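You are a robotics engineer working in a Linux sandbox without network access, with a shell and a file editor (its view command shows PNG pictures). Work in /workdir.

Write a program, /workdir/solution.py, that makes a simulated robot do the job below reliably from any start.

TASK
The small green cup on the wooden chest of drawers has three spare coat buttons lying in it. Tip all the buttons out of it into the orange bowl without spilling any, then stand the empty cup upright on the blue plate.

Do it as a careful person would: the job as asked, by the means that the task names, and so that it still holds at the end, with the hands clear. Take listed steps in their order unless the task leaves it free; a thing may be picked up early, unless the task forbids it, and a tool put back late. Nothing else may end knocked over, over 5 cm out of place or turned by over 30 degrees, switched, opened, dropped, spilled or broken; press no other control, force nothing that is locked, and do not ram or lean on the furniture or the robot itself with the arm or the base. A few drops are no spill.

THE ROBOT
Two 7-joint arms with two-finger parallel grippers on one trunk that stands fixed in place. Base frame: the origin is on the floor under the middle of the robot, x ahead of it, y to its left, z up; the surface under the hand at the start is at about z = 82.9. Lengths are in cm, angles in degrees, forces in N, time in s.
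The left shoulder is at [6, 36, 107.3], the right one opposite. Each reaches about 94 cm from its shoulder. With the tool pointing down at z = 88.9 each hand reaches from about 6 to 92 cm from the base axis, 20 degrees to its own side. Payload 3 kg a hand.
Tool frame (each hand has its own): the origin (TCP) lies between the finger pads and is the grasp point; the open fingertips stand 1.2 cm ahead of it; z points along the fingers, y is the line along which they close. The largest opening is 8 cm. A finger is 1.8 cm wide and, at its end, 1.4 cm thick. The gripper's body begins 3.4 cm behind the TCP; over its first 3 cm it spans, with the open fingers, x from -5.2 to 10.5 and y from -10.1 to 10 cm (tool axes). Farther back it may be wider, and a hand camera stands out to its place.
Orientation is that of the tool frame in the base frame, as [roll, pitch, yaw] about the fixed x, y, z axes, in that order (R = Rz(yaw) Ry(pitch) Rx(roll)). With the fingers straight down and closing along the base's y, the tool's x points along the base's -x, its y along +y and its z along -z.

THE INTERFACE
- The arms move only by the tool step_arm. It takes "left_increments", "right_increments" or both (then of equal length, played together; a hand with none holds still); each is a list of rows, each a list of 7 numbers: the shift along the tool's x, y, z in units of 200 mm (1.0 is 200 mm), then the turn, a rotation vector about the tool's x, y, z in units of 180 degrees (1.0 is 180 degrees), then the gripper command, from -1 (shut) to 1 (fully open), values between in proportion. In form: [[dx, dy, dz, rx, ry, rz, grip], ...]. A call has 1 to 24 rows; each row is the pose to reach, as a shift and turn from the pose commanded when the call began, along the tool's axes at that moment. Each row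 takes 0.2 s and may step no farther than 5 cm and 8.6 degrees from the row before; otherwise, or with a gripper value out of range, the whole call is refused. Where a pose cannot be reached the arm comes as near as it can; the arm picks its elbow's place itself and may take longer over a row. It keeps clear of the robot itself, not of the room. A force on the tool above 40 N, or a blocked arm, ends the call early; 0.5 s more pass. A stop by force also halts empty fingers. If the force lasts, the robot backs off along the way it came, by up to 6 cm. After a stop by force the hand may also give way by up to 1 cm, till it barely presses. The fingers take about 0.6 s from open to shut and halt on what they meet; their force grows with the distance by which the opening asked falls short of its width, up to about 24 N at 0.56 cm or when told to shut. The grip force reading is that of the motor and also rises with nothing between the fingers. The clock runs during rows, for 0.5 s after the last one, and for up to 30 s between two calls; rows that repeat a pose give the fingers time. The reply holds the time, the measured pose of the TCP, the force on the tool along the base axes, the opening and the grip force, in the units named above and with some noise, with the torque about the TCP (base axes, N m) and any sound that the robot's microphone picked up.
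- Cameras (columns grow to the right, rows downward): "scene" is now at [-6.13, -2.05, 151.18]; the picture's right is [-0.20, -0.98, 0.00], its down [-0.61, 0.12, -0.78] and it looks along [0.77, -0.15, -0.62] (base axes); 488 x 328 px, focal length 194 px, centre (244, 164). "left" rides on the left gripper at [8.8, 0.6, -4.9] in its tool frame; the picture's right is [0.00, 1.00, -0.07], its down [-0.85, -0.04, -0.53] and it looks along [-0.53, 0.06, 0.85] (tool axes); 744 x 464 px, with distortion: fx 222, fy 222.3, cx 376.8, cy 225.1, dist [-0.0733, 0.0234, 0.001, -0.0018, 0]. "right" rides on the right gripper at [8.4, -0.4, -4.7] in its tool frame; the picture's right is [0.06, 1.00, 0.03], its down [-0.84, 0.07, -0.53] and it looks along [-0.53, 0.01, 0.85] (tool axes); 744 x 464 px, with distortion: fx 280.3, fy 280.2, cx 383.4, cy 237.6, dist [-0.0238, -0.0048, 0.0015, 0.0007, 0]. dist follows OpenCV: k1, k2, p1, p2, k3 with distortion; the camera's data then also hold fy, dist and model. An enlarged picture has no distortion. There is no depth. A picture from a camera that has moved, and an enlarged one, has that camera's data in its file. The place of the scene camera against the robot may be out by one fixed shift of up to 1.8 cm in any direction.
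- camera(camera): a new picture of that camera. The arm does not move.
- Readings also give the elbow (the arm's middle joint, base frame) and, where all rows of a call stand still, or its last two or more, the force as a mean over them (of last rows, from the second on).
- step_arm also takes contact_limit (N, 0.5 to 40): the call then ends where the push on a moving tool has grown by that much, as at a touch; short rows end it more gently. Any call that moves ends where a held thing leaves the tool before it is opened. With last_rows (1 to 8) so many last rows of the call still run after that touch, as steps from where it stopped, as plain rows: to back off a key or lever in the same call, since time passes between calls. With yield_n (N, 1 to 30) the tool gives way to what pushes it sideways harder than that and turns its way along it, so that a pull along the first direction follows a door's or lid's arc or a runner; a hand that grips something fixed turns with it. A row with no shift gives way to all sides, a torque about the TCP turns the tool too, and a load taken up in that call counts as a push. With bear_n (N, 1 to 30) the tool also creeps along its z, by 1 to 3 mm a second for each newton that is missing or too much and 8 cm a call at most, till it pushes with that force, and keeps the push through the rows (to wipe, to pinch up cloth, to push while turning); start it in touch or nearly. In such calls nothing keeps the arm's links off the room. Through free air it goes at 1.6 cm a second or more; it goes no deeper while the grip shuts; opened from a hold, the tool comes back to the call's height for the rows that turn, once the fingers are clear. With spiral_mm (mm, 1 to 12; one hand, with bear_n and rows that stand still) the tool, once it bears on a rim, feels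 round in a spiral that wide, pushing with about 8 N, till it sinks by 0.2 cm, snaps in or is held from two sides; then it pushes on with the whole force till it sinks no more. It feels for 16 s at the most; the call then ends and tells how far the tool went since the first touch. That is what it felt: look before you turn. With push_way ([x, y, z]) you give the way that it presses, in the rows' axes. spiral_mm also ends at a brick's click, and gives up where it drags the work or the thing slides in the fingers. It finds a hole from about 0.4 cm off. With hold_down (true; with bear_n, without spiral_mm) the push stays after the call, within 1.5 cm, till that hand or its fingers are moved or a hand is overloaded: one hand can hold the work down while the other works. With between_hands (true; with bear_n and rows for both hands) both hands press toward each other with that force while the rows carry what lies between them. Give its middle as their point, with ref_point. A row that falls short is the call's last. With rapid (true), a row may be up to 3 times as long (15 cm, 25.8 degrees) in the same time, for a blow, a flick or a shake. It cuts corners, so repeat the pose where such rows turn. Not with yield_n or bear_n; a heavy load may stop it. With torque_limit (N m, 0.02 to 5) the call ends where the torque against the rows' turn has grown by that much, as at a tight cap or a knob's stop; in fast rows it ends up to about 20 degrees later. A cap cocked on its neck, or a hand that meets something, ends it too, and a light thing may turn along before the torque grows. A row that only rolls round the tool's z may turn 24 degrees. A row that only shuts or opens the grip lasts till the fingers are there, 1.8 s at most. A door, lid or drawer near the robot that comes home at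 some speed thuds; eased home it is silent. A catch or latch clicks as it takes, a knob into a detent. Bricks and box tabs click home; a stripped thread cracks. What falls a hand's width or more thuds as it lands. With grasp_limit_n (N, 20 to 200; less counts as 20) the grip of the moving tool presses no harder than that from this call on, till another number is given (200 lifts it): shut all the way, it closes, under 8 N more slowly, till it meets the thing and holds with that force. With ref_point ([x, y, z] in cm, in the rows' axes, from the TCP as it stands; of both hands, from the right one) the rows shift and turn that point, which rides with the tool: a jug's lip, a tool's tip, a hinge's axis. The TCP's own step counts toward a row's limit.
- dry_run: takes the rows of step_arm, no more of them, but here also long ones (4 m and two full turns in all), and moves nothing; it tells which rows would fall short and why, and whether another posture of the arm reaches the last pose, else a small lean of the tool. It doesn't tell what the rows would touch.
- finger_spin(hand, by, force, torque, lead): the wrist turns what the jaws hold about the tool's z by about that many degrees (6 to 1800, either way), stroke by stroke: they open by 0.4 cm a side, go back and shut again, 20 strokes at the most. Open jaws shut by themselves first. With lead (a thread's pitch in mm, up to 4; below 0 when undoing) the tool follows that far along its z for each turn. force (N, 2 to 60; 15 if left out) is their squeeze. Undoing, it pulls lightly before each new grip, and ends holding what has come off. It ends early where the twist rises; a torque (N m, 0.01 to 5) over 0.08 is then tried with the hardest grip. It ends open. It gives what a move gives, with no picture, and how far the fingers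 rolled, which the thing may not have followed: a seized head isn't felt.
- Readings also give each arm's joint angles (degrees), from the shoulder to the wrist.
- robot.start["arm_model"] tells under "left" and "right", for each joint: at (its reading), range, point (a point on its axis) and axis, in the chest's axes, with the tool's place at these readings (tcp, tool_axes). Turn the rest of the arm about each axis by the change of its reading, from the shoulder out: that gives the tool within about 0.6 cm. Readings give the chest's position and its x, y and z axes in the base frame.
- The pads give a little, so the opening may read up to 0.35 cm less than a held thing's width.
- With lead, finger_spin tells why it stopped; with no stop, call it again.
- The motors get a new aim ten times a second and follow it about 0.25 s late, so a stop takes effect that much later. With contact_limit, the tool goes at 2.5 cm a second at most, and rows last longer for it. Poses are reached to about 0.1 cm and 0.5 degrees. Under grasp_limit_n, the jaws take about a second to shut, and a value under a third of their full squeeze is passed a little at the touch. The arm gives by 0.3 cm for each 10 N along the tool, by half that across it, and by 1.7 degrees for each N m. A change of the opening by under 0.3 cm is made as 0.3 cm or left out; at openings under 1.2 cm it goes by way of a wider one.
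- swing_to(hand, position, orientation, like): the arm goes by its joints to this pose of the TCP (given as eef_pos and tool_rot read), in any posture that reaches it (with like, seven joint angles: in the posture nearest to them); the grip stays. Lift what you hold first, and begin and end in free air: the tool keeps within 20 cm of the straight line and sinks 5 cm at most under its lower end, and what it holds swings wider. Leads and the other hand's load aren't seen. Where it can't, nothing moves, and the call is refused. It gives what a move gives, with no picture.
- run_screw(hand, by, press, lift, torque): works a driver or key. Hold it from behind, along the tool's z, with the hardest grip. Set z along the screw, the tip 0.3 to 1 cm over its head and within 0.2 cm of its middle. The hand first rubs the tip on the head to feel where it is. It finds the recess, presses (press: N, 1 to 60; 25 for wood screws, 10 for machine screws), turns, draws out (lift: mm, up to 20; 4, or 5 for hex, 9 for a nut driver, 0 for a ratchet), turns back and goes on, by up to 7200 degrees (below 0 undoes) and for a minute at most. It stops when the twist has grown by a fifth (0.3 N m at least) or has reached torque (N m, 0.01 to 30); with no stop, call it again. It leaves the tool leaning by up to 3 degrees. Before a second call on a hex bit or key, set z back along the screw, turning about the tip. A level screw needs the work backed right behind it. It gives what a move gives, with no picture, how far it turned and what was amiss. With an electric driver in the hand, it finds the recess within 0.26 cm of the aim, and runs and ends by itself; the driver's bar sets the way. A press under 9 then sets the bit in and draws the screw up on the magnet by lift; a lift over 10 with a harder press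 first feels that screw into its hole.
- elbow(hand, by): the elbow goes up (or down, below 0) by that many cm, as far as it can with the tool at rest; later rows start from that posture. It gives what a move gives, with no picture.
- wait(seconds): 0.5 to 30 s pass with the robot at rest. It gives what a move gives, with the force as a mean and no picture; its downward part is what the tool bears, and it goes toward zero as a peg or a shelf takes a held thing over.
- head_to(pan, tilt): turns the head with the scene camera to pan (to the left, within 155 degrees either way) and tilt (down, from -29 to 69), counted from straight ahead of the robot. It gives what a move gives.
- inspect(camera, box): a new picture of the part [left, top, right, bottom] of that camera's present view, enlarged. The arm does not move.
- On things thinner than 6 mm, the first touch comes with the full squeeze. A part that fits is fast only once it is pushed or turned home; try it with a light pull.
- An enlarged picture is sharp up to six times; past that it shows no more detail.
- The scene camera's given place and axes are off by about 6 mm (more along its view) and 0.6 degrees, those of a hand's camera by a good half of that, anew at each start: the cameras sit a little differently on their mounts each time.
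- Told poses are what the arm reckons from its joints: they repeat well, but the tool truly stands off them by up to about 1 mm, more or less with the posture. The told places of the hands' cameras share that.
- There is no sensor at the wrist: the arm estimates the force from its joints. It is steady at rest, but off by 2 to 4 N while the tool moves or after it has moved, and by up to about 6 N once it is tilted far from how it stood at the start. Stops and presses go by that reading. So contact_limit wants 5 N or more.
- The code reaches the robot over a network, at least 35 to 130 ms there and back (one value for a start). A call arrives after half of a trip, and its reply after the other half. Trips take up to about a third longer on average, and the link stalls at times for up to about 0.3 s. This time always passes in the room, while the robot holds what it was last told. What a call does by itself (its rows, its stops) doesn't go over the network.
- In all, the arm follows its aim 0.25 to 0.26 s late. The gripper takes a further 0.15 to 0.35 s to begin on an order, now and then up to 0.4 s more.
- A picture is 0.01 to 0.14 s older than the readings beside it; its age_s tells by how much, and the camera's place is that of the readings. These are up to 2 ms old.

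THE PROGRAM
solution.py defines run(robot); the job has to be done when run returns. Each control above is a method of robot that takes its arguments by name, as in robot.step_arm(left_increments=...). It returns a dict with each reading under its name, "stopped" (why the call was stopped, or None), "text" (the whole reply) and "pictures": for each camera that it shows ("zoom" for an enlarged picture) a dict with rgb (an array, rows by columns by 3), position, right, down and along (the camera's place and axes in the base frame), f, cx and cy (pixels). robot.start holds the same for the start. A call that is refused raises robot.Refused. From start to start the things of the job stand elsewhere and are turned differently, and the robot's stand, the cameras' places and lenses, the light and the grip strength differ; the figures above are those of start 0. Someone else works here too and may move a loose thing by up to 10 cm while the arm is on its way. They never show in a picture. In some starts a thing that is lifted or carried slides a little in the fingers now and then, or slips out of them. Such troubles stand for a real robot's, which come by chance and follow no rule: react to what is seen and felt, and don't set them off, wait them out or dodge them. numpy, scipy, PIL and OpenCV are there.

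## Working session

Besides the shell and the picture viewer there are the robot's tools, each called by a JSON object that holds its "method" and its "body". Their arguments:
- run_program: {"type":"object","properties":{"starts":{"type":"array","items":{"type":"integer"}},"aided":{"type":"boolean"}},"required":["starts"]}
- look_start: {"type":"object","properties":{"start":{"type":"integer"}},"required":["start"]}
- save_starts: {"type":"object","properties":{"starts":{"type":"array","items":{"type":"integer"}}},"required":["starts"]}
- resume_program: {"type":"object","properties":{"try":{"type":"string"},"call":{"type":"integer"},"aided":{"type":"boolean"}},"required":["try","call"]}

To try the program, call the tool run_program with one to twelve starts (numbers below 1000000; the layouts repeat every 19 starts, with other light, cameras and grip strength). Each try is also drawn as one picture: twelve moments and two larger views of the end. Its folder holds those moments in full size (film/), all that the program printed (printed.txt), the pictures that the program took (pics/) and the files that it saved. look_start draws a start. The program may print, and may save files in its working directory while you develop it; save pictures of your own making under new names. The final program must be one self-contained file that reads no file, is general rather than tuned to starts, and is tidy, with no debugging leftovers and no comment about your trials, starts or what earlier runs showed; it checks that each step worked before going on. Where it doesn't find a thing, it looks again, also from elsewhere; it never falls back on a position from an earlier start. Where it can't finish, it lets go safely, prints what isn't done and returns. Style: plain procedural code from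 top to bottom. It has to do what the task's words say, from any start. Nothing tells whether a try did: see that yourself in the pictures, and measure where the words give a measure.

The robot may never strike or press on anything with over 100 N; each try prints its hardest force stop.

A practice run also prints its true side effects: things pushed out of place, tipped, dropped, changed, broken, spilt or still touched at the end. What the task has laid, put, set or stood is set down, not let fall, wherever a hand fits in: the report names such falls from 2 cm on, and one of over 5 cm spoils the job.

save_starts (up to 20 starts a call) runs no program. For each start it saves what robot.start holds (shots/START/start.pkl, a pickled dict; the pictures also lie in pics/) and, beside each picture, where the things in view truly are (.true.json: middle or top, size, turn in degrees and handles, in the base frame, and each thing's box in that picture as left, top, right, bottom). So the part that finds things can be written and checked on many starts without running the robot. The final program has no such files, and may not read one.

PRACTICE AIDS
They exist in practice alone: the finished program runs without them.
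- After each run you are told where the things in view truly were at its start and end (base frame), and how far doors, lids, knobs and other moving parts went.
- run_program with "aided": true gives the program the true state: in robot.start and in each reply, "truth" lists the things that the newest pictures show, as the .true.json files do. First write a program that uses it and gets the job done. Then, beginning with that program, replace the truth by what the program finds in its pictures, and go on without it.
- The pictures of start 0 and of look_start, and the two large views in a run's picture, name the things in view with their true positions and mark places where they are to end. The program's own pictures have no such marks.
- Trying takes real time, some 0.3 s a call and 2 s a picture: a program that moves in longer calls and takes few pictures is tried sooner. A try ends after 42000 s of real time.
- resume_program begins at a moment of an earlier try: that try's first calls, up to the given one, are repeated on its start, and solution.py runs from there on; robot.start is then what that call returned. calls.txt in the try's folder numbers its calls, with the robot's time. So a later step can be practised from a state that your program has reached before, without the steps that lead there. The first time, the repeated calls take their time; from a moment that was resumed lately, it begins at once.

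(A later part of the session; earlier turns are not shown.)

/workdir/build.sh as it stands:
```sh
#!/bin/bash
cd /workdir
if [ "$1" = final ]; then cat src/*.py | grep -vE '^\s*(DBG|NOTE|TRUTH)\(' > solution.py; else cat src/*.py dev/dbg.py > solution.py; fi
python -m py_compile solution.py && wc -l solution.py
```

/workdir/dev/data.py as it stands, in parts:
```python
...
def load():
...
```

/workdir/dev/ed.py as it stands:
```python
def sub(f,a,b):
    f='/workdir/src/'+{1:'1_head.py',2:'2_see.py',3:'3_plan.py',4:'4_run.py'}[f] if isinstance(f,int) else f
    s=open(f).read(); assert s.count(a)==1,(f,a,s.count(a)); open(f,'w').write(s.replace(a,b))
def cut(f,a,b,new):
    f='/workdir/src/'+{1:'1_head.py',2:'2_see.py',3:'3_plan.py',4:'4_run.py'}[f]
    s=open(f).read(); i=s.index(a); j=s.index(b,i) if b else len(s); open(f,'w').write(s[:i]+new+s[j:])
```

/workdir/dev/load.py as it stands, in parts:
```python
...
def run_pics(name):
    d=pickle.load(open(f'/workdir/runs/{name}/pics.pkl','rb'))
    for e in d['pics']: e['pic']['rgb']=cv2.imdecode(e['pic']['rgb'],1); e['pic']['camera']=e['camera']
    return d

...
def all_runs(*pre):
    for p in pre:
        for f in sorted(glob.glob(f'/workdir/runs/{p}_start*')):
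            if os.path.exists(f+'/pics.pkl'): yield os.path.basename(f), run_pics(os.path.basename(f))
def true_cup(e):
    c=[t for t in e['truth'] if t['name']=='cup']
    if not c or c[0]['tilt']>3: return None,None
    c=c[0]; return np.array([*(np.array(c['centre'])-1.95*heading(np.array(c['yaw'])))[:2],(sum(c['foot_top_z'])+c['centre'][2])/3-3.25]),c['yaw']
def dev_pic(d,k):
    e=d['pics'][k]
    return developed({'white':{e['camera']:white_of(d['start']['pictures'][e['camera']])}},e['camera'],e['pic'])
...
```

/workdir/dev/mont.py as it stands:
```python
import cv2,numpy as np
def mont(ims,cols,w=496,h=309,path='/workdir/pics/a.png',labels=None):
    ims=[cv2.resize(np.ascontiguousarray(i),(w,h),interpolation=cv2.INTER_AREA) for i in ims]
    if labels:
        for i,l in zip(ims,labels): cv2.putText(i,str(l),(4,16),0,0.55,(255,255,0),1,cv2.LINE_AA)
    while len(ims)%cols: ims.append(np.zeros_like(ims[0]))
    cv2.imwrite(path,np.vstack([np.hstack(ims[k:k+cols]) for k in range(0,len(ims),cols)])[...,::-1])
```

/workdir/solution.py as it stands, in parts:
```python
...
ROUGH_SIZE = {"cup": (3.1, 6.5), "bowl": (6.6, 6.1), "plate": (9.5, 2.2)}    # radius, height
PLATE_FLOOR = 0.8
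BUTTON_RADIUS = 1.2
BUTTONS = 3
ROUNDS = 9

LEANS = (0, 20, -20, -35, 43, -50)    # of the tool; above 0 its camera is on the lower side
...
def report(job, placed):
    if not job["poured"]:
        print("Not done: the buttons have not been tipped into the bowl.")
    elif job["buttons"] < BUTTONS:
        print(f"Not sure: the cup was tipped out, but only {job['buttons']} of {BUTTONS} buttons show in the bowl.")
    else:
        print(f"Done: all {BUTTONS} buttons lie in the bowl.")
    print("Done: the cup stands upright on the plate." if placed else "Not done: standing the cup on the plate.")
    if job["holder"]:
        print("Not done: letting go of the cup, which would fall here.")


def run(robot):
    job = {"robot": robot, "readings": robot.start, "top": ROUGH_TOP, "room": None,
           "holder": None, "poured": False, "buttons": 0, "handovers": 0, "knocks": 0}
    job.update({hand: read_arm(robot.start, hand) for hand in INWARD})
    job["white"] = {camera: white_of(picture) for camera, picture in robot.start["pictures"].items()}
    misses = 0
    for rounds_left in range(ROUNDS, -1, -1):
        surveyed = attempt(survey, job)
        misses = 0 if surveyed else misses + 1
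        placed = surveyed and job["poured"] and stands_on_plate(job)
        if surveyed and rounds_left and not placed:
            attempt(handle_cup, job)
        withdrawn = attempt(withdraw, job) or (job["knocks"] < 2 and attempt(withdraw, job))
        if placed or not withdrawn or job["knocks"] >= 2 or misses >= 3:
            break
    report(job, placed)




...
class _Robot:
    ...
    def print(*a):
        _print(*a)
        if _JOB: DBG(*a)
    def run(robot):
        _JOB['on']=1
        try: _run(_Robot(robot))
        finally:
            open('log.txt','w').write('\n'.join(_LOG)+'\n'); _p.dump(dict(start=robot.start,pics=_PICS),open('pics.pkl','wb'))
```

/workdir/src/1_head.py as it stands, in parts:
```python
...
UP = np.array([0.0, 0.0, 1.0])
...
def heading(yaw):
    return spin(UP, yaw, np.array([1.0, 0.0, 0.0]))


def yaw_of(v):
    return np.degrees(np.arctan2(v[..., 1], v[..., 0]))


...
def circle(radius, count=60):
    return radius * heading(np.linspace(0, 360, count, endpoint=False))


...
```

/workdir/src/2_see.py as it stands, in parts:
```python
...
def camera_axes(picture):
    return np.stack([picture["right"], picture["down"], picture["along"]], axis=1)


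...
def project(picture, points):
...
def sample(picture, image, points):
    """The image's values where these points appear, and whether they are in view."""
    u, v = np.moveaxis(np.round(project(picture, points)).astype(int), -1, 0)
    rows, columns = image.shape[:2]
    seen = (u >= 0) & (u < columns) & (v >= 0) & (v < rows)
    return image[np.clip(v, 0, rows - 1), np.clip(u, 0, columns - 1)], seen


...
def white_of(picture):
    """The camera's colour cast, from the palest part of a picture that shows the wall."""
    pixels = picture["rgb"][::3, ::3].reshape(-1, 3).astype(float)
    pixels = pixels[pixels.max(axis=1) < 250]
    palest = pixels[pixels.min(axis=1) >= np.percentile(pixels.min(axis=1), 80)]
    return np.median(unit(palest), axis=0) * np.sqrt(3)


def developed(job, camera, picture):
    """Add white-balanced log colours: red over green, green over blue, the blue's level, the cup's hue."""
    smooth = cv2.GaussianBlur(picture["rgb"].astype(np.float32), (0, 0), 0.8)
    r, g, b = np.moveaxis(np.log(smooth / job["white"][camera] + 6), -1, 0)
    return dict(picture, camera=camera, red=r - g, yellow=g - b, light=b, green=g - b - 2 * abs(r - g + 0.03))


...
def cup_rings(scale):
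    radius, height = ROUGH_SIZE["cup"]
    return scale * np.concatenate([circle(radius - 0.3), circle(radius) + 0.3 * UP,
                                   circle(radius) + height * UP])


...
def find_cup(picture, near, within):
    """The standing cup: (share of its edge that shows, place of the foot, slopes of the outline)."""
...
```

View /workdir/pics/a.png

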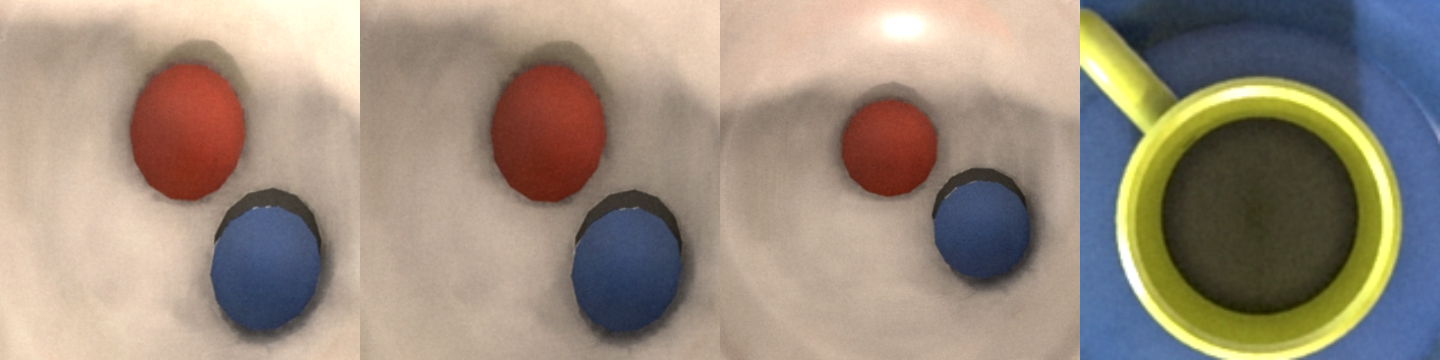

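```bash
cd /workdir && cat > /tmp/e.py <<'EOF'
import sys; sys.path.insert(0,'dev')
from ed import *
sub(1,'PLATE_FLOOR = 0.8\n',"PLATE_FLOOR = 0.8   # height of the plate's well\n")
sub(1,'ROUNDS = 9\n','ROUNDS = 12         # how often the cup may be taken\n')
sub(4,'''        print(f"Not sure: the cup was tipped out, but only {job['buttons']} of {BUTTONS} buttons show in the bowl.")''',
'''        print(f"Not sure: the cup was tipped out, but only {job['buttons']} of {BUTTONS} buttons",
              "can be told apart in the bowl.")''')
sub(4,'''def run(robot):
''','''def run(robot):
    """Look the things over, take the cup once, draw back; again, until a look shows that the job is done."""
''')
EOF
python /tmp/e.py && ./build.sh final && grep -nE "DBG|NOTE|TRUTH|truth|open\(|pickle|start [0-9]|trial" solution.py; grep -n "#" solution.py | grep -v -- "-----"; awk 'length>118' solution.py; sed -n '/handling the cup/,$p' solution.py
```

```text
1192 solution.py
24:ROUGH_TOP = 83.0    # first guess at the height of the chest's top, which is then measured
25:ROUGH_SIZE = {"cup": (3.1, 6.5), "bowl": (6.6, 6.1), "plate": (9.5, 2.2)}    # radius, height
26:PLATE_FLOOR = 0.8   # height of the plate's well
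29:ROUNDS = 12         # how often the cup may be taken
31:LEANS = (0, 20, -20, -35, 43, -50)    # of the tool; above 0 its camera is on the lower side
33:TILTS = (142, 155)  # how far the cup is tipped at first, and if a button is still missing then
34:PAD = 0.3           # the middle of the finger pads lies this far ahead of the TCP
35:HOVER = 6.0         # the open fingers wait this far above a grasp
36:LIFT = 2.0          # the grasp is checked at this height
37:EXTRA_PICK = 3.0    # cost of taking the cup once more, in the units of strain()
502:    if depth.max() > 5.5:    # the wide black foot of a table lamp, whose shade the map cannot show
636:        costs[:, :-1][np.minimum.accumulate(easing[:, :-1], axis=1)] = 0    # a tight place may be left
    short, yaw, roll, rise = combinations((0, 1, 2, 3), np.arange(0, 360, 7.5), (-12, 0, 12), (7, 7.7, 8.4, 9.3, 10.5))
# ---------------------------------------------------------------- handling the cup

def pick_up(job, hand, hold):
    park(job, OTHER[hand])
    go_to(job, hand, raised(compose((job["cup"], turned(job["handle"])), hold), HOVER))
    measure_cup(job, cup_views(job, [take(job, hand)], 2.0, 0.4))
    map_room(job, [])
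    cup = job["cup"], turned(job["handle"])
    grasp = compose(cup, hold)
    glide(job, hand, raised(grasp, 4.8), 1.0)
    glide(job, hand, grasp, 0.35, contact_limit=8)
    if norm(now(job, hand)[0] - grasp[0]) > 0.8:
        raise RuntimeError("the hand touched something on its way down to the cup")
    job["hold"] = job["first hold"] = hold
    set_fingers(job, hand, holder=hand)
    rings = cup_rings(job["scale"])
    job["held share"], shift = held_cup_shift(take(job, hand), compose(now(job, hand), inverse(hold)), rings, 0.4)
    job["held rings"] = rings + shift
    glide(job, hand, raised(now(job, hand), LIFT), 0.5)
    check_hold(job, hand)


def bring_over_bowl(job, hand, final_tilt):
    """Carry the cup to where the tipping begins; returns the path of the tipping."""
    unsure = True
    for _ in range(4):
        _, path, route = choose_pour(job, hand, job["hold"], now(job, hand), final_tilt)
        if route is None:
            break
        follow(job, hand, route)
        check_hold(job, hand)
        if not (unsure and seems_moved(job, hand, "bowl")):
            return path
        unsure = find_again(job, hand, "bowl")
    return None


def pour(job, hand):
    """Tip the cup step by step and count what has arrived; if a button is missing, tip it farther."""
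    for final_tilt in TILTS:
        path = bring_over_bowl(job, hand, final_tilt)
        if path is None:
            break
        tilts = tilt_of(path, job["hold"])
        follow(job, hand, [part(path, tilts < 97)])
        for step in np.flatnonzero(tilts >= 97):
            follow(job, hand, [part(path, [step - 1, step])])
        take_readings(job, job["robot"].wait(seconds=1.0))
        job["poured"] = True
        follow(job, hand, [part(part(path, tilts > 45), np.s_[::-1])])
        count_arrivals(job, look_from_above(job, hand, "bowl", 25))
        if job["buttons"] >= BUTTONS:
            break


def bring_to_stand(job, hand, stands, costs):
    _, route = choose_stand(job, hand, job["hold"], now(job, hand), stands, costs)
    if route is not None:
        follow(job, hand, route)
    return route is not None


def bring_over_plate(job, hand):
    unsure = True
    for _ in range(4):
        if not bring_to_stand(job, hand, *plate_stands(job)):
            break
        if not (unsure and seems_moved(job, hand, "plate")):
            return True
        unsure = find_again(job, hand, "plate")
    return False


def height_of_cup(job, hand):
    return compose(now(job, hand), inverse(job["hold"]))[0][2] - job["top"]


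def set_down(job, hand):
    """Lower the cup until it is felt to stand, then open the fingers."""
    if tilt_of(now(job, hand), job["hold"]) > 8:
        raise RuntimeError("the cup is not upright, so it cannot be let go here")
    update_hold(job, hand)
    landing = raised(now(job, hand), -height_of_cup(job, hand))
    if height_of_cup(job, hand) > 2.5:
        glide(job, hand, raised(landing, 2.2), 0.5, contact_limit=10)
    touched = glide(job, hand, raised(landing, -1.8), 0.2, contact_limit=6)
    if not touched:
        raise RuntimeError("the cup found no support")
    job["cup"], axes = compose(now(job, hand), inverse(job["hold"]))
    job["handle"] = yaw_of(axes[:, 0])
    set_fingers(job, hand, holder=None)


def handle_cup(job):
    """Take the cup once and do as much of the job as that grasp allows."""
    hand, hold, direct = plan_pick(job)
    pick_up(job, hand, hold)
    if direct and not job["poured"]:
        pour(job, hand)
    if not (direct and job["poured"] and bring_over_plate(job, hand)):
        if not bring_to_stand(job, hand, *handover_stands(job)):
            raise RuntimeError("there is no spot from which to go on with the cup")
        job["handovers"] += 1
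    set_down(job, hand)


# ---------------------------------------------------------------- the job

def attempt(step, job):
    try:
        step(job)
    except (RuntimeError, ValueError, job["robot"].Refused) as trouble:
        print("Trouble:", trouble)
        return False
    return True


def carry_back(job):
    """Bring the held cup over the place it was taken from, or else over a free spot."""
    hand = job["holder"]
    if norm(compose(now(job, hand), inverse(job["hold"]))[0] - job["cup"]) > LIFT + 1:
        if not bring_to_stand(job, hand, (job["cup"][None], turned(job["handle"])[None]), np.zeros(1)):
            bring_to_stand(job, hand, *free_stands(job))


def withdraw(job):
    """Put the cup down if it is still held, and draw both hands back."""
    if job["holder"]:
        attempt(carry_back, job)
    if job["holder"]:
        set_down(job, job["holder"])
    for hand in INWARD:
        if job["readings"][hand + "_width"] < 7:
            set_fingers(job, hand, holder=None)
        if job["room"]:
            depth = job["cup"][2] + ROUGH_SIZE["cup"][1] + 5 - now(job, hand)[0][2]
            if depth > 1:
                glide(job, hand, raised(now(job, hand), depth), 1.2)
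            park(job, hand)


def report(job, placed):
    if not job["poured"]:
        print("Not done: the buttons have not been tipped into the bowl.")
    elif job["buttons"] < BUTTONS:
        print(f"Not sure: the cup was tipped out, but only {job['buttons']} of {BUTTONS} buttons",
              "can be told apart in the bowl.")
    else:
        print(f"Done: all {BUTTONS} buttons lie in the bowl.")
    print("Done: the cup stands upright on the plate." if placed else "Not done: standing the cup on the plate.")
    if job["holder"]:
        print("Not done: letting go of the cup, which would fall here.")


def run(robot):
    """Look the things over, take the cup once, draw back; again, until a look shows that the job is done."""
    job = {"robot": robot, "readings": robot.start, "top": ROUGH_TOP, "room": None,
           "holder": None, "poured": False, "buttons": 0, "handovers": 0, "knocks": 0}
    job.update({hand: read_arm(robot.start, hand) for hand in INWARD})
    job["white"] = {camera: white_of(picture) for camera, picture in robot.start["pictures"].items()}
    misses = 0
    for rounds_left in range(ROUNDS, -1, -1):
        surveyed = attempt(survey, job)
        misses = 0 if surveyed else misses + 1
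        placed = surveyed and job["poured"] and stands_on_plate(job)
        if surveyed and rounds_left and not placed:
            attempt(handle_cup, job)
        withdrawn = attempt(withdraw, job) or (job["knocks"] < 2 and attempt(withdraw, job))
        if placed or not withdrawn or job["knocks"] >= 2 or misses >= 3:
            break
    report(job, placed)
```

{"method": "run_program", "body": {"starts": [5000,5001,5002,5003,5004,5005,5006,5007,5008,5009,5010,5011]}}

```text
start 5000: the program ran to its end; ended at 283 s after 196 calls; force stops 0; side effects: none; picture: runs/022_start5000/film.png
truly, at the start (base frame, cm): cup middle [82.3, 13.4, 84.8], turned 86.0 degrees; muesli bowl middle [80.7, -1.6, 84.6], turned -98.0 degrees; side plate middle [86.2, -23.1, 82.7], turned -15.0 degrees; earphone case middle [66.0, 36.1, 82.5], turned 175.0 degrees; hand cream bottle middle [74.6, 34.4, 86.2], turned -160.0 degrees
truly, at the end (base frame, cm): cup middle [82.3, 13.4, 84.8], turned 86.0 degrees; muesli bowl middle [80.7, -1.6, 84.6], turned -98.0 degrees; coat button middle [82.2, 11.5, 83.4], turned 66.0 degrees; side plate middle [86.2, -23.1, 82.7], turned -15.0 degrees; earphone case middle [66.0, 36.1, 82.5], turned 175.0 degrees
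truly, parts that move: top left pine drawer slides from 0 (shut) to 314 (open) mm: 0 at the start, 0 to 0 on the way, 0 at the end
Trouble: no upright cup shows where it was seen before
Trouble: no upright cup shows where it was seen before
Trouble: no upright cup shows where it was seen before
Trouble: no upright cup shows where it was seen before
Trouble: no upright cup shows where it was seen before
Trouble: no upright cup shows where it was seen before
Trouble: no upright cup shows where it was seen before
Trouble: no upright cup shows where it was seen before
Trouble: no upright cup shows where it was seen before
Trouble: no upright cup shows where it was seen before
Trouble: no upright cup shows where it was seen before
Trouble: no upright cup shows where it was seen before
Not done: the buttons have not been tipped into the bowl.
Not done: standing the cup on the plate.

start 5001: the program ran to its end; ended at 155 s after 105 calls; force stops 0; side effects: none; picture: runs/022_start5001/film.png
truly, at the start (base frame, cm): cup middle [82.3, 12.2, 85.8], turned 69.0 degrees; muesli bowl middle [67.5, 3.4, 85.6], turned 89.0 degrees; side plate middle [78.6, -28.2, 83.6], turned -56.0 degrees; earphone case middle [70.7, 34.2, 86.2], turned 41.0 degrees; hand cream bottle middle [78.8, 30.3, 87.4], turned 148.0 degrees; cordless phone middle [100.6, 16.7, 97.5], turned -96.0 degrees; travel adapter middle [92.4, 31.0, 83.6], turned -148.0 degrees
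truly, at the end (base frame, cm): cup middle [79.1, -27.5, 86.3], turned 61.0 degrees; muesli bowl middle [67.5, 3.4, 85.6], turned 89.0 degrees; coat button middle [67.7, 5.0, 83.3], turned -127.0 degrees; coat button middle [65.3, 4.1, 83.3], turned -145.0 degrees; coat button middle [66.4, 5.5, 83.8], turned -132.0 degrees; side plate middle [78.6, -28.2, 83.6], turned -56.0 degrees; earphone case middle [70.7, 34.2, 86.2], turned 41.0 degrees
truly, parts that move: top left pine drawer slides from 0 (shut) to 314 (open) mm: 0 at the start, 0 to 0 on the way, 0 at the end; top right pine drawer slides from 0 (shut) to 314 (open) mm: 0 at the start, 0 to 0 on the way, 0 at the end
Done: all 3 buttons lie in the bowl.
Done: the cup stands upright on the plate.

start 5002: the program ran to its end; ended at 98 s after 72 calls; force stops 0; side effects: none; picture: runs/022_start5002/film.png
truly, at the start (base frame, cm): cup middle [68.3, 13.2, 85.3], turned -3.0 degrees; muesli bowl middle [54.2, -5.1, 85.1], turned 130.0 degrees; coat button middle [66.4, 13.3, 83.9], turned -23.0 degrees; side plate middle [87.2, -12.1, 83.1], turned -126.0 degrees; cordless phone middle [65.7, 25.7, 95.7], turned -46.0 degrees; phone charger middle [66.3, 26.2, 90.0], turned -46.0 degrees; travel adapter middle [56.6, 34.2, 83.1], turned -173.0 degrees; phone charger plug middle [80.7, 20.7, 92.5], turned -46.0 degrees; hand cream bottle middle [42.9, 7.8, 86.7], turned -126.0 degrees; phone charger cord middle [77.3, 20.8, 84.2]; earphone case middle [33.2, 13.6, 83.0], turned 164.0 degrees
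truly, at the end (base frame, cm): cup middle [87.7, -14.2, 85.8], turned -75.0 degrees; muesli bowl middle [54.2, -5.1, 85.1], turned 130.0 degrees; coat button middle [56.6, -5.2, 82.9], turned 123.0 degrees; coat button middle [55.2, -3.2, 82.9], turned 94.0 degrees; coat button middle [52.0, -5.2, 82.9], turned -2.0 degrees; side plate middle [87.2, -12.1, 83.1], turned -126.0 degrees; cordless phone middle [65.7, 25.7, 95.7], turned -46.0 degrees; earphone case middle [33.2, 13.6, 83.0], turned 164.0 degrees; hand cream bottle middle [42.9, 7.8, 86.7], turned -126.0 degrees; travel adapter middle [56.6, 34.2, 83.1], turned -173.0 degrees
truly, parts that move: top left pine drawer slides from 0 (shut) to 314 (open) mm: 44.2 at the start, 44.2 to 44.2 on the way, 44.2 at the end; top right pine drawer slides from 0 (shut) to 314 (open) mm: 0 at the start, 0 to 0 on the way, 0 at the end
Done: all 3 buttons lie in the bowl.
Done: the cup stands upright on the plate.

start 5003: the program ran to its end; ended at 114 s after 82 calls; force stops 0; side effects: none; picture: runs/022_start5003/film.png
truly, at the start (base frame, cm): cup middle [81.6, 7.0, 86.4], turned 22.0 degrees; muesli bowl middle [62.4, -23.1, 86.2], turned 170.0 degrees; side plate middle [86.7, -30.0, 84.2], turned -51.0 degrees; earphone case middle [67.4, 25.8, 85.2], turned -163.0 degrees
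truly, at the end (base frame, cm): cup middle [88.5, -30.4, 86.9], turned -5.0 degrees; muesli bowl middle [62.4, -23.1, 86.2], turned 170.0 degrees; coat button middle [64.6, -22.3, 83.9], turned -160.0 degrees; coat button middle [62.7, -20.8, 83.9], turned 30.0 degrees; coat button middle [64.4, -24.6, 83.9], turned 24.0 degrees; side plate middle [86.7, -30.0, 84.2], turned -51.0 degrees
truly, parts that move: top left pine drawer slides from 0 (shut) to 314 (open) mm: 0 at the start, 0 to 0 on the way, 0 at the end; top right pine drawer slides from 0 (shut) to 314 (open) mm: 0 at the start, 0 to 0 on the way, 0 at the end
Done: all 3 buttons lie in the bowl.
Done: the cup stands upright on the plate.

start 5004: the program ran to its end; ended at 148 s after 102 calls; force stops 0; side effects: none; picture: runs/022_start5004/film.png
truly, at the start (base frame, cm): cup middle [76.8, 28.1, 86.0], turned -101.0 degrees; muesli bowl middle [67.4, 3.2, 85.8], turned -168.0 degrees; side plate middle [81.1, -17.7, 83.8], turned -99.0 degrees; hand cream bottle middle [74.1, 39.9, 87.6], turned -169.0 degrees; earphone case middle [65.8, 43.5, 83.7], turned -159.0 degrees; hall table lamp middle [91.9, -42.4, 115.3], turned -168.0 degrees
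truly, at the end (base frame, cm): cup middle [78.5, -17.4, 86.5], turned 177.0 degrees; muesli bowl middle [67.4, 3.2, 85.8], turned -168.0 degrees; coat button middle [65.4, 2.3, 83.6], turned -4.0 degrees; coat button middle [66.8, 6.4, 84.0], turned -87.0 degrees; coat button middle [66.0, 5.0, 83.9], turned -73.0 degrees; side plate middle [81.1, -17.7, 83.8], turned -99.0 degrees; earphone case middle [65.8, 43.5, 83.7], turned -159.0 degrees
truly, parts that move: top left pine drawer slides from 0 (shut) to 314 (open) mm: 0 at the start, 0 to 0 on the way, 0 at the end; top right pine drawer slides from 0 (shut) to 314 (open) mm: 0 at the start, 0 to 0 on the way, 0 at the end
Done: all 3 buttons lie in the bowl.
Done: the cup stands upright on the plate.

start 5005: the program ran to its end; ended at 148 s after 102 calls; force stops 0; side effects: none; picture: runs/022_start5005/film.png
truly, at the start (base frame, cm): cup middle [79.0, 19.9, 84.8], turned -173.0 degrees; muesli bowl middle [64.2, 8.2, 84.6], turned -159.0 degrees; side plate middle [85.3, -19.3, 82.7], turned -92.0 degrees; hand cream bottle middle [69.9, 27.3, 86.6], turned -160.0 degrees
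truly, at the end (base frame, cm): cup middle [87.4, -19.1, 85.3], turned 5.0 degrees; muesli bowl middle [64.2, 8.2, 84.6], turned -159.0 degrees; coat button middle [65.0, 10.5, 82.4], turned 133.0 degrees; coat button middle [63.8, 10.7, 82.8], turned 174.0 degrees; coat button middle [62.5, 8.6, 82.4], turned 108.0 degrees; side plate middle [85.3, -19.3, 82.7], turned -92.0 degrees; earphone case middle [63.3, 41.6, 82.5], turned 1.0 degrees; hand cream bottle middle [69.9, 27.3, 86.6], turned -160.0 degrees
truly, parts that move: top left pine drawer slides from 0 (shut) to 314 (open) mm: 0 at the start, 0 to 0 on the way, 0 at the end; top right pine drawer slides from 0 (shut) to 314 (open) mm: 0 at the start, 0 to 0 on the way, 0 at the end
Done: all 3 buttons lie in the bowl.
Done: the cup stands upright on the plate.

start 5006: the program ran to its end; ended at 141 s after 101 calls; force stops 0; side effects: none; picture: runs/022_start5006/film.png
truly, at the start (base frame, cm): cup middle [90.5, 22.1, 86.4], turned -38.0 degrees; muesli bowl middle [63.1, 16.2, 86.2], turned 40.0 degrees; side plate middle [69.3, -11.3, 84.3], turned 89.0 degrees; earphone case middle [59.7, 37.4, 85.3], turned -160.0 degrees
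truly, at the end (base frame, cm): cup middle [70.7, -12.0, 86.9], turned -59.0 degrees; muesli bowl middle [63.1, 16.2, 86.2], turned 40.0 degrees; coat button middle [62.3, 14.7, 84.0], turned -43.0 degrees; coat button middle [63.6, 18.2, 84.0], turned -13.0 degrees; coat button middle [63.4, 12.6, 84.6], turned 67.0 degrees; side plate middle [69.3, -11.3, 84.3], turned 89.0 degrees; earphone case middle [59.7, 37.4, 85.3], turned -160.0 degrees; hand cream bottle middle [70.8, 41.6, 88.6], turned -152.0 degrees
truly, parts that move: top left pine drawer slides from 0 (shut) to 314 (open) mm: 0 at the start, 0 to 0 on the way, 0 at the end; top right pine drawer slides from 0 (shut) to 314 (open) mm: 0 at the start, 0 to 0 on the way, 0 at the end
Done: all 3 buttons lie in the bowl.
Done: the cup stands upright on the plate.

start 5007: the program ran to its end; ended at 104 s after 77 calls; force stops 0; side effects: none; picture: runs/022_start5007/film.png
truly, at the start (base frame, cm): cup middle [73.0, 17.3, 86.4], turned -128.0 degrees; muesli bowl middle [61.5, 0.3, 86.2], turned -128.0 degrees; side plate middle [78.0, -23.9, 84.3], turned 96.0 degrees; hand cream bottle middle [67.0, 25.2, 88.2], turned -174.0 degrees; earphone case middle [65.7, 35.9, 86.6], turned 127.0 degrees
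truly, at the end (base frame, cm): cup middle [78.2, -26.4, 86.9], turned -93.0 degrees; muesli bowl middle [61.5, 0.3, 86.2], turned -128.0 degrees; coat button middle [61.4, 2.7, 84.0], turned -147.0 degrees; coat button middle [59.0, -2.3, 84.5], turned -164.0 degrees; coat button middle [60.2, -0.3, 84.0], turned 58.0 degrees; side plate middle [78.0, -23.9, 84.3], turned 96.0 degrees; earphone case middle [65.7, 35.9, 86.6], turned 127.0 degrees; hand cream bottle middle [67.0, 25.2, 88.2], turned -174.0 degrees
truly, parts that move: top left pine drawer slides from 0 (shut) to 314 (open) mm: 0 at the start, 0 to 0 on the way, 0 at the end; top right pine drawer slides from 0 (shut) to 314 (open) mm: 57 at the start, 57 to 57 on the way, 57 at the end
Done: all 3 buttons lie in the bowl.
Done: the cup stands upright on the plate.

start 5008: the program ran to its end; ended at 107 s after 77 calls; force stops 0; side effects: none; picture: runs/022_start5008/film.png
truly, at the start (base frame, cm): cup middle [69.0, 14.8, 85.4], turned 79.0 degrees; muesli bowl middle [92.7, -3.9, 85.2], turned -40.0 degrees; coat button middle [68.6, 13.0, 84.0], turned 59.0 degrees; side plate middle [70.6, -30.3, 83.3], turned -45.0 degrees; hand cream bottle middle [71.3, 25.0, 87.4], turned -133.0 degrees
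truly, at the end (base frame, cm): cup middle [71.7, -29.9, 85.9], turned 46.0 degrees; muesli bowl middle [92.7, -3.9, 85.2], turned -40.0 degrees; side plate middle [70.6, -30.3, 83.3], turned -45.0 degrees
truly, parts that move: top left pine drawer slides from 0 (shut) to 314 (open) mm: 0 at the start, 0 to 0 on the way, 0 at the end; top right pine drawer slides from 0 (shut) to 314 (open) mm: 0 at the start, 0 to 0 on the way, 0 at the end
Done: all 3 buttons lie in the bowl.
Done: the cup stands upright on the plate.

start 5009: the program ran to its end; ended at 106 s after 76 calls; force stops 0; side effects: none; picture: runs/022_start5009/film.png
truly, at the start (base frame, cm): cup middle [75.9, 4.2, 85.3], turned 106.0 degrees; muesli bowl middle [91.6, -17.1, 85.1], turned 174.0 degrees; coat button middle [76.5, 2.4, 83.9], turned 86.0 degrees; side plate middle [61.8, -24.7, 83.1], turned 81.0 degrees; hand cream bottle middle [75.6, 18.8, 87.2], turned 120.0 degrees; cordless phone middle [95.9, 12.7, 96.6], turned -95.0 degrees; earphone case middle [68.1, 29.1, 83.0], turned 110.0 degrees
truly, at the end (base frame, cm): cup middle [61.4, -25.1, 85.8], turned -165.0 degrees; muesli bowl middle [91.6, -17.1, 85.1], turned 174.0 degrees; side plate middle [61.8, -24.7, 83.1], turned 81.0 degrees; hall table lamp middle [74.4, -64.4, 114.6], turned -164.0 degrees
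truly, parts that move: top left pine drawer slides from 0 (shut) to 314 (open) mm: 0 at the start, 0 to 0 on the way, 0 at the end; top right pine drawer slides from 0 (shut) to 314 (open) mm: 0 at the start, 0 to 0 on the way, 0 at the end
Done: all 3 buttons lie in the bowl.
Done: the cup stands upright on the plate.

start 5010: the program ran to its end; ended at 169 s after 125 calls; force stops 0; side effects: none; picture: runs/022_start5010/film.png
truly, at the start (base frame, cm): cup middle [81.0, 31.7, 85.5], turned -34.0 degrees; muesli bowl middle [70.7, 3.3, 85.3], turned 138.0 degrees; side plate middle [84.2, -18.2, 83.4], turned -154.0 degrees; hand cream bottle middle [62.6, 31.9, 87.0], turned 132.0 degrees; earphone case middle [60.9, 39.5, 83.2], turned 160.0 degrees
truly, at the end (base frame, cm): cup middle [85.8, -19.2, 86.0], turned -47.0 degrees; muesli bowl middle [70.7, 3.3, 85.3], turned 138.0 degrees; coat button middle [68.6, 3.0, 83.1], turned 149.0 degrees; coat button middle [70.8, 1.6, 83.1], turned -82.0 degrees; coat button middle [69.4, 1.1, 83.5], turned -90.0 degrees; side plate middle [84.2, -18.2, 83.4], turned -154.0 degrees; hand cream bottle middle [62.6, 31.9, 87.0], turned 132.0 degrees; earphone case middle [60.9, 39.5, 83.2], turned 160.0 degrees
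truly, parts that move: top left pine drawer slides from 0 (shut) to 314 (open) mm: 0 at the start, 0 to 0 on the way, 0 at the end; top right pine drawer slides from 0 (shut) to 314 (open) mm: 0 at the start, 0 to 0 on the way, 0 at the end
Trouble: the cup is not between the fingers
Done: all 3 buttons lie in the bowl.
Done: the cup stands upright on the plate.

start 5011: the program ran to its end; ended at 95 s after 71 calls; force stops 0; side effects: none; picture: runs/022_start5011/film.png
truly, at the start (base frame, cm): cup middle [68.4, 16.4, 85.0], turned 80.0 degrees; muesli bowl middle [87.6, -5.6, 84.8], turned -130.0 degrees; coat button middle [68.0, 14.6, 83.6], turned 60.0 degrees; side plate middle [70.1, -22.6, 82.8], turned -162.0 degrees; earphone case middle [70.4, 33.4, 83.7], turned 141.0 degrees; hand cream bottle middle [81.1, 24.0, 86.5], turned 151.0 degrees
truly, at the end (base frame, cm): cup middle [69.7, -22.1, 85.5], turned 120.0 degrees; muesli bowl middle [87.6, -5.6, 84.8], turned -130.0 degrees; coat button middle [86.7, -7.6, 82.6], turned 88.0 degrees; side plate middle [70.1, -22.6, 82.8], turned -162.0 degrees
truly, parts that move: top left pine drawer slides from 0 (shut) to 314 (open) mm: 39.1 at the start, 39.1 to 39.1 on the way, 39.1 at the end; top right pine drawer slides from 0 (shut) to 314 (open) mm: 0 at the start, 0 to 0 on the way, 0 at the end
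Done: all 3 buttons lie in the bowl.
Done: the cup stands upright on the plate.
```

```bash
cd /workdir/runs/022_start5000; ls pics | head -30; sed -n 1,24p calls.txt; cat pics/$(ls pics | grep json | sed -n 8p); cat /workdir/dev/data.py; cat /workdir/dev/t16.py
```

```text
000_left.json
000_left.png
000_right.json
000_right.png
000_scene.json
000_scene.png
001_left.json
001_left.png
002_right.json
002_right.png
003_scene.json
003_scene.png
008_right.json
008_right.png
010_right.json
010_right.png
014_left.json
014_left.png
015_zoom.json
015_zoom.png
018_left.json
018_left.png
020_left.json
020_left.png
021_right.json
021_right.png
022_scene.json
022_scene.png
027_right.json
027_right.png
1 0.1 s camera
2 0.2 s camera
3 0.3 s camera
4 5.2 s swing_to
5 8.3 s swing_to
6 9.8 s swing_to
7 9.9 s camera
8 11.3 s swing_to
9 11.3 s camera
10 14.1 s swing_to
11 16.7 s swing_to
12 16.8 s camera
13 16.9 s inspect
14 21.6 s swing_to
15 21.6 s camera
16 24.7 s swing_to
17 24.7 s camera
18 24.8 s camera
19 24.9 s camera
20 28.0 s swing_to
21 29.5 s swing_to
22 31.1 s swing_to
23 31.2 s camera
24 32.8 s swing_to
{"position": [79.14, -1.43, 124.04], "right": [-0.2994, -0.9535, -0.0331], "down": [-0.949, 0.294, 0.1142], "along": [-0.0992, 0.0655, -0.9929], "f": 249.4, "cx": 363.1, "cy": 226.1, "fy": 250.3, "dist": [-0.0796, 0.0348, 0.0018, 0.0009, 0], "model": "radial", "age_s": 0.117}import pickle,glob,re,numpy as np
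def load():
    D={}
    for f in sorted(glob.glob('/workdir/runs/00[678]_start*/survey.pkl')):
        n=int(re.search(r'start(\d+)',f).group(1)); o=pickle.load(open(f,'rb')); T={}
        for r in o.values():
            for t in r['truth']: T[t['name']]=t
        c=T['cup']; a=np.radians(c['yaw']); z0=c['foot_top_z'][0]
        o['T']=T; o['z0']=z0; o['hand']=list(o['cup']['pictures'])[0]
        o['true']={'cup':np.array([*T['coat button']['centre'][:2],z0]),'bowl':np.array([*T['muesli bowl']['centre'][:2],z0]),'plate':np.array([*T['side plate']['centre'][:2],z0])}
        D[n]=o
    return dict(sorted(D.items()))
def pic(r): return list(r['pictures'].values())[0]
from load import *
d=run_pics(sys.argv[1]); ims=[]; L=[]
for k in map(int,sys.argv[2].split(',')):
    e=d['pics'][k]; p=dev_pic(d,k); c,yaw=true_cup(e)
    if c is None: c=c0
    c0=c
    share,foot,slopes=find_cup(p,c,13)
    im=p['rgb'].copy(); 
    px=project(p,p['position']+np.c_[slopes,np.ones(len(slopes))]@camera_axes(p).T)
    u=project(p,c+3*UP); h=int(8*p['f']/norm(c+3*UP-p['position'])); S=360/(2*h)
    M=np.array([[S,0,180-S*u[0]],[0,S,180-S*u[1]]]); im=cv2.warpAffine(im,M,(360,360))
    T=lambda q:(q@M[:,:2].T+M[:,2]).round().astype(np.int32)
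    cv2.polylines(im,[cv2.convexHull(T(project(p,cup_rings(1)+c)))],True,(0,255,255))
    for q in T(px): cv2.circle(im,tuple(map(int,q)),1,(255,0,255),-1)
    ims.append(im); L.append(f'{k} {share:.2f}')
mont(ims,4,360,360,labels=L)
```

```bash
cd /workdir/dev; cat >> load.py <<'EOF'
import json
def file_pic(run,name):
    b=f'/workdir/runs/{run}/pics/{name}'; p={k:(np.array(v) if isinstance(v,list) else v) for k,v in json.load(open(b+'.json')).items()}
    p['rgb']=cv2.imread(b+'.png')[...,::-1].copy(); return p
def file_dev(run,name,cam=None):
    cam=cam or name.split('_')[1]
    return developed({'white':{cam:white_of(file_pic(run,'000_'+cam))}},cam,file_pic(run,name))
EOF
python - <<'EOF'
from load import *
c=np.array([82.2,11.5,81.55]); ims=[]
for n,cam in (('015_zoom','left'),('018_left',None)):
    p=file_dev('022_start5000',n,cam); share,foot,slopes=find_cup(p,c,13); print(n,share,foot-c)
    im=p['rgb'].copy()
    if slopes is not None:
        for q in project(p,p['position']+np.c_[slopes,np.ones(len(slopes))]@camera_axes(p).T): cv2.circle(im,tuple(map(int,q)),1,(255,0,255),-1)
    cv2.polylines(im,[cv2.convexHull(project(p,cup_rings(1)+c).astype(np.int32))],True,(0,255,255))
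    ims+=[im,cv2.cvtColor(np.clip(p['green']*255+64,0,255).astype(np.uint8),cv2.COLOR_GRAY2RGB)]
    print([sample(p,p[k],c+np.array([[0,0,1],[0,0,3],[0,0,5.],[6,0,0]]))[0] for k in('red','yellow','light','green')])
print(white_of(file_pic('022_start5000','000_left')))
mont(ims,2,744,464)
EOF
```

```text
015_zoom 0.9810725552050473 [0.14 0.29 0.  ]
[array([0.02, 0.01, 0.01, 0.3 ]), array([0.01, 0.  , 0.  , 0.08]), array([3.61, 3.63, 3.63, 3.94]), array([-0.09, -0.08, -0.08, -0.57])]
018_left 0.5638297872340425 [-0.66  2.52  0.  ]
[array([-0.07, -0.07, -0.06, -0.02]), array([1.04, 1.02, 0.96, 0.97]), array([3.79, 3.86, 3.94, 3.95]), array([0.96, 0.94, 0.9 , 0.95])]
[1.13 1.   0.85]
```

View /workdir/pics/a.png

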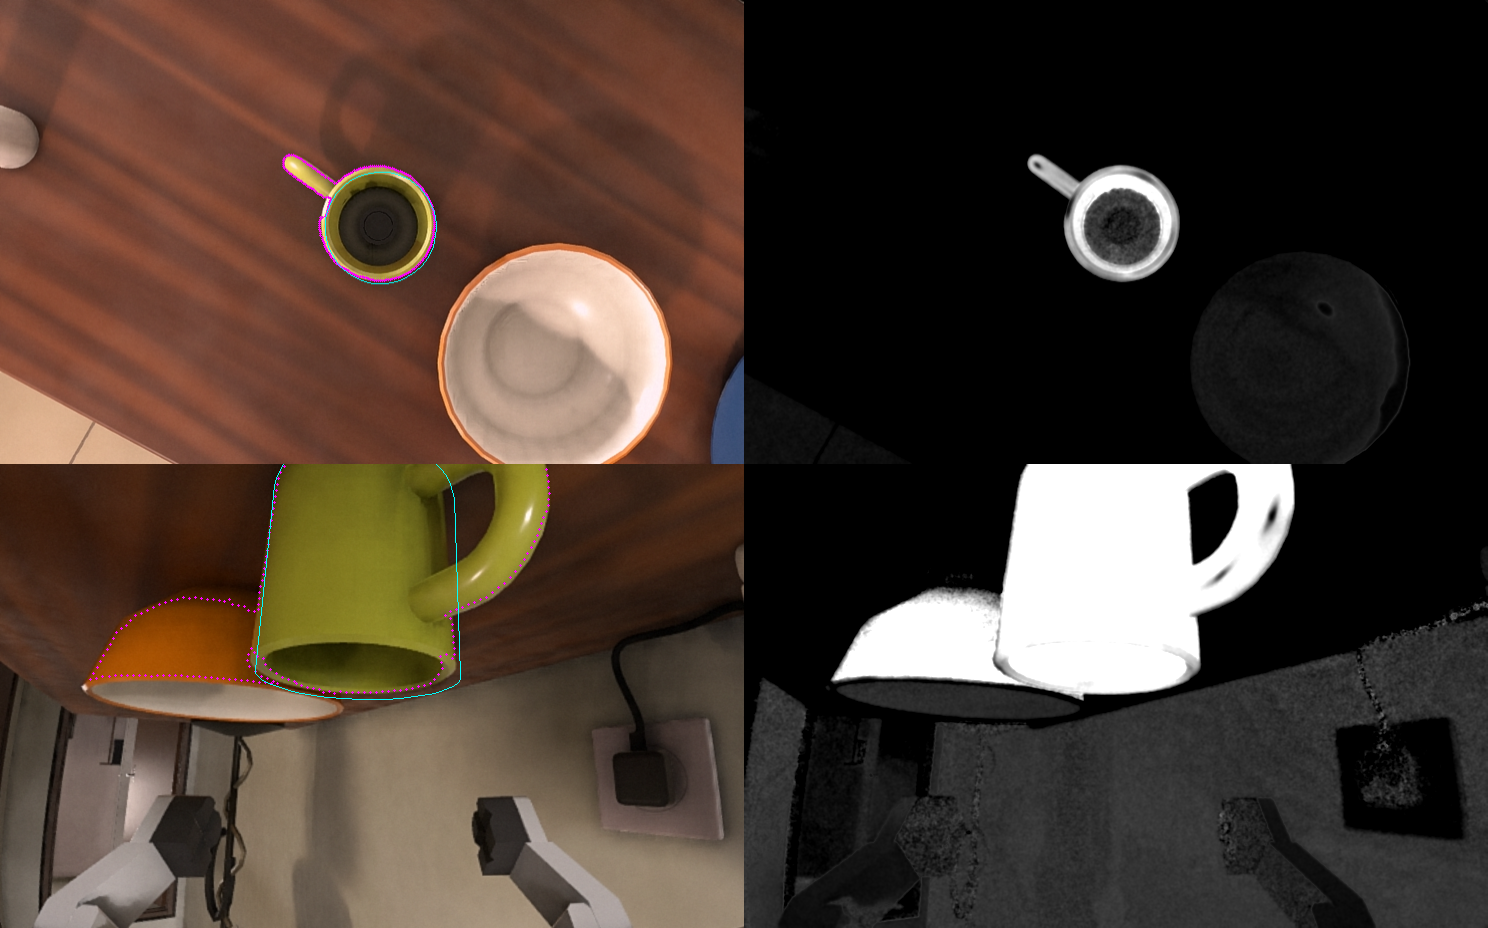

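```bash
cd /workdir/dev; nproc; cat > t22.py <<'EOF'
from load import *
# colours of cup side and bowl side in low pictures
R=[]
for name,d in all_runs('014','015','016','020','021'):
    for k,e in enumerate(d['pics']):
        if e['stack'][1]=='pick_up' and not e['job']['holder']:
            c,_=true_cup(e)
            if c is None: continue
            p=dev_pic(d,k); row=[]
            for foot,r,zs in((c,3.1,(2,3,4,5,6)),(e['job']['bowl'],6.2,(4.2,5))):
                w=yaw_of(p['position']-foot)+np.arange(-50,51,10.)
                pts=np.concatenate([foot+r*heading(w)+z*UP for z in zs])
                v,s=sample(p,np.dstack([p['red'],p['yellow']]),pts)
                if r>6: s&=(v[:,0]>0.25)&(v[:,1]>0.45)
                row+=list(np.median(v[s],axis=0)) if s.sum()>5 else [np.nan]*2
            R.append(row)
R=np.array(R); print(len(R)); print(np.nanpercentile(R,[0,5,50,95,100],axis=0))
p=file_dev('022_start5000','018_left'); print([ (p['red'][y,x].round(2),p['yellow'][y,x].round(2)) for x,y in((150,190),(200,180),(230,190),(200,150),(120,200))])
EOF
python t22.py
```

```text
2
100
[[-0.12  0.32  0.47  0.6 ]
 [-0.08  0.62  0.49  0.67]
 [ 0.01  0.95  0.55  0.96]
 [ 0.14  1.34  0.65  1.69]
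 [ 0.27  1.56  0.72  2.25]]
[(0.56, 2.23), (0.56, 2.26), (0.56, 2.17), (0.57, 2.12), (0.56, 2.28)]
```

```bash
cd /workdir/dev; cat > t23.py <<'EOF'
from load import *
sat=float(sys.argv[1]); R={}
for name,d in all_runs('014','015','016','020','021'):
    for k,e in enumerate(d['pics']):
        kind='hover' if e['stack'][1]=='pick_up' and not e['job']['holder'] else 'over' if e['kind']=='inspect' and 'count_arrivals' not in e['stack'] and 'survey' in e['stack'] else None
        if not kind: continue
        c,_=true_cup(e)
        if c is None: continue
        p=dev_pic(d,k); red,yel=p['red']*sat,p['yellow']*sat; row=[]
        for cap in (9,1.0):
            p['green']=np.minimum(yel,cap)-2*abs(red+0.03)
            share,foot,_=find_cup(p,e['job']['cup'],13); row+=[share,norm((foot-c)[:2])]
        R.setdefault(kind,[]).append(row)
        if row[2]<(0.5 if kind=='hover' else 0.7) or row[3]>1.5: print(sat,name,k,kind,np.array(row))
for kind,r in R.items():
    r=np.array(r); print(sat,kind,len(r),'old share',np.sort(r[:,0])[:6],'err',np.sort(r[:,1])[-6:],'\n   new share',np.sort(r[:,2])[:6],'err',np.sort(r[:,3])[-6:])
EOF
export OMP_NUM_THREADS=1 OPENBLAS_NUM_THREADS=1; (python t23.py 1.0 > /tmp/a.txt & python t23.py 1.35 > /tmp/b.txt; wait); python t23.py 0.7 > /tmp/c.txt; cat /tmp/a.txt /tmp/b.txt /tmp/c.txt
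```

```text
1.0 020_start22 7 hover [0.61 0.48 0.44 1.98]
1.0 020_start56 6 over [0.63 0.63 0.63 0.63]
1.0 over 152 old share [0.63 0.78 0.81 0.85 0.86 0.88] err [0.79 0.83 0.84 0.86 0.95 1.08] 
   new share [0.63 0.78 0.83 0.85 0.86 0.88] err [0.79 0.83 0.84 0.86 0.95 1.08]
1.0 hover 100 old share [0.56 0.61 0.62 0.62 0.72 0.76] err [0.95 1.04 1.05 1.07 1.08 1.25] 
   new share [0.44 0.56 0.62 0.71 0.76 0.77] err [1.04 1.05 1.07 1.08 1.24 1.98]
1.35 020_start22 7 hover [0.64 0.44 0.46 1.94]
1.35 020_start56 6 over [0.62 0.63 0.62 0.63]
1.35 over 152 old share [0.62 0.77 0.79 0.8  0.81 0.85] err [0.8  0.83 0.84 0.86 0.94 1.06] 
   new share [0.62 0.77 0.82 0.85 0.88 0.88] err [0.8  0.83 0.84 0.86 0.94 1.06]
1.35 hover 100 old share [0.57 0.6  0.61 0.61 0.64 0.77] err [0.94 1.01 1.05 1.07 1.09 2.53] 
   new share [0.46 0.55 0.7  0.74 0.76 0.78] err [1.01 1.05 1.08 1.12 1.27 1.94]
0.7 014_start5 6 over [0.57 0.39 0.57 0.39]
0.7 014_start5 7 hover [0.49 0.26 0.49 0.26]
0.7 020_start22 7 hover [0.61 0.41 0.44 1.88]
0.7 over 152 old share [0.57 0.82 0.82 0.85 0.86 0.86] err [0.79 0.83 0.84 0.87 0.93 1.03] 
   new share [0.57 0.82 0.82 0.85 0.86 0.86] err [0.79 0.83 0.84 0.87 0.93 1.03]
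0.7 hover 100 old share [0.49 0.57 0.61 0.65 0.65 0.73] err [0.98 1.03 1.08 1.09 1.11 1.38] 
   new share [0.44 0.49 0.57 0.65 0.73 0.74] err [1.03 1.08 1.09 1.11 1.38 1.88]
```

```bash
cd /workdir/dev; python - <<'EOF'
from load import *
ims=[]
for name,k in (('020_start22',7),('020_start56',6),('014_start5',6),('014_start5',7)):
    d=run_pics(name); e=d['pics'][k]; p=dev_pic(d,k); p['green']=np.minimum(p['yellow'],1.0)-2*abs(p['red']+0.03)
    c,_=true_cup(e); share,foot,slopes=find_cup(p,e['job']['cup'],13); print(name,share,foot-c,e['job']['cup']-c)
    im=p['rgb'].copy()
    for q in project(p,p['position']+np.c_[slopes,np.ones(len(slopes))]@camera_axes(p).T): cv2.circle(im,tuple(map(int,q)),1,(255,0,255),-1)
    cv2.polylines(im,[cv2.convexHull(project(p,cup_rings(1)+c).astype(np.int32))],True,(0,255,255))
    ims+=[im,cv2.cvtColor(np.clip(p['green']*255+64,0,255).astype(np.uint8),cv2.COLOR_GRAY2RGB)]
mont(ims,4,400,250)
EOF
```

```text
020_start22 0.44124168514412415 [-0.05  1.98  0.97] [-0.24  0.22  0.97]
020_start56 0.6253869969040248 [ 0.63 -0.01 -0.58] [ 0.19  0.01 -0.58]
014_start5 0.8761329305135952 [ 0.15 -0.24  0.77] [-0.13  0.1   0.77]
014_start5 0.7587354409317804 [ 0.07 -0.1   0.73] [-0.08 -0.12  0.73]
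```

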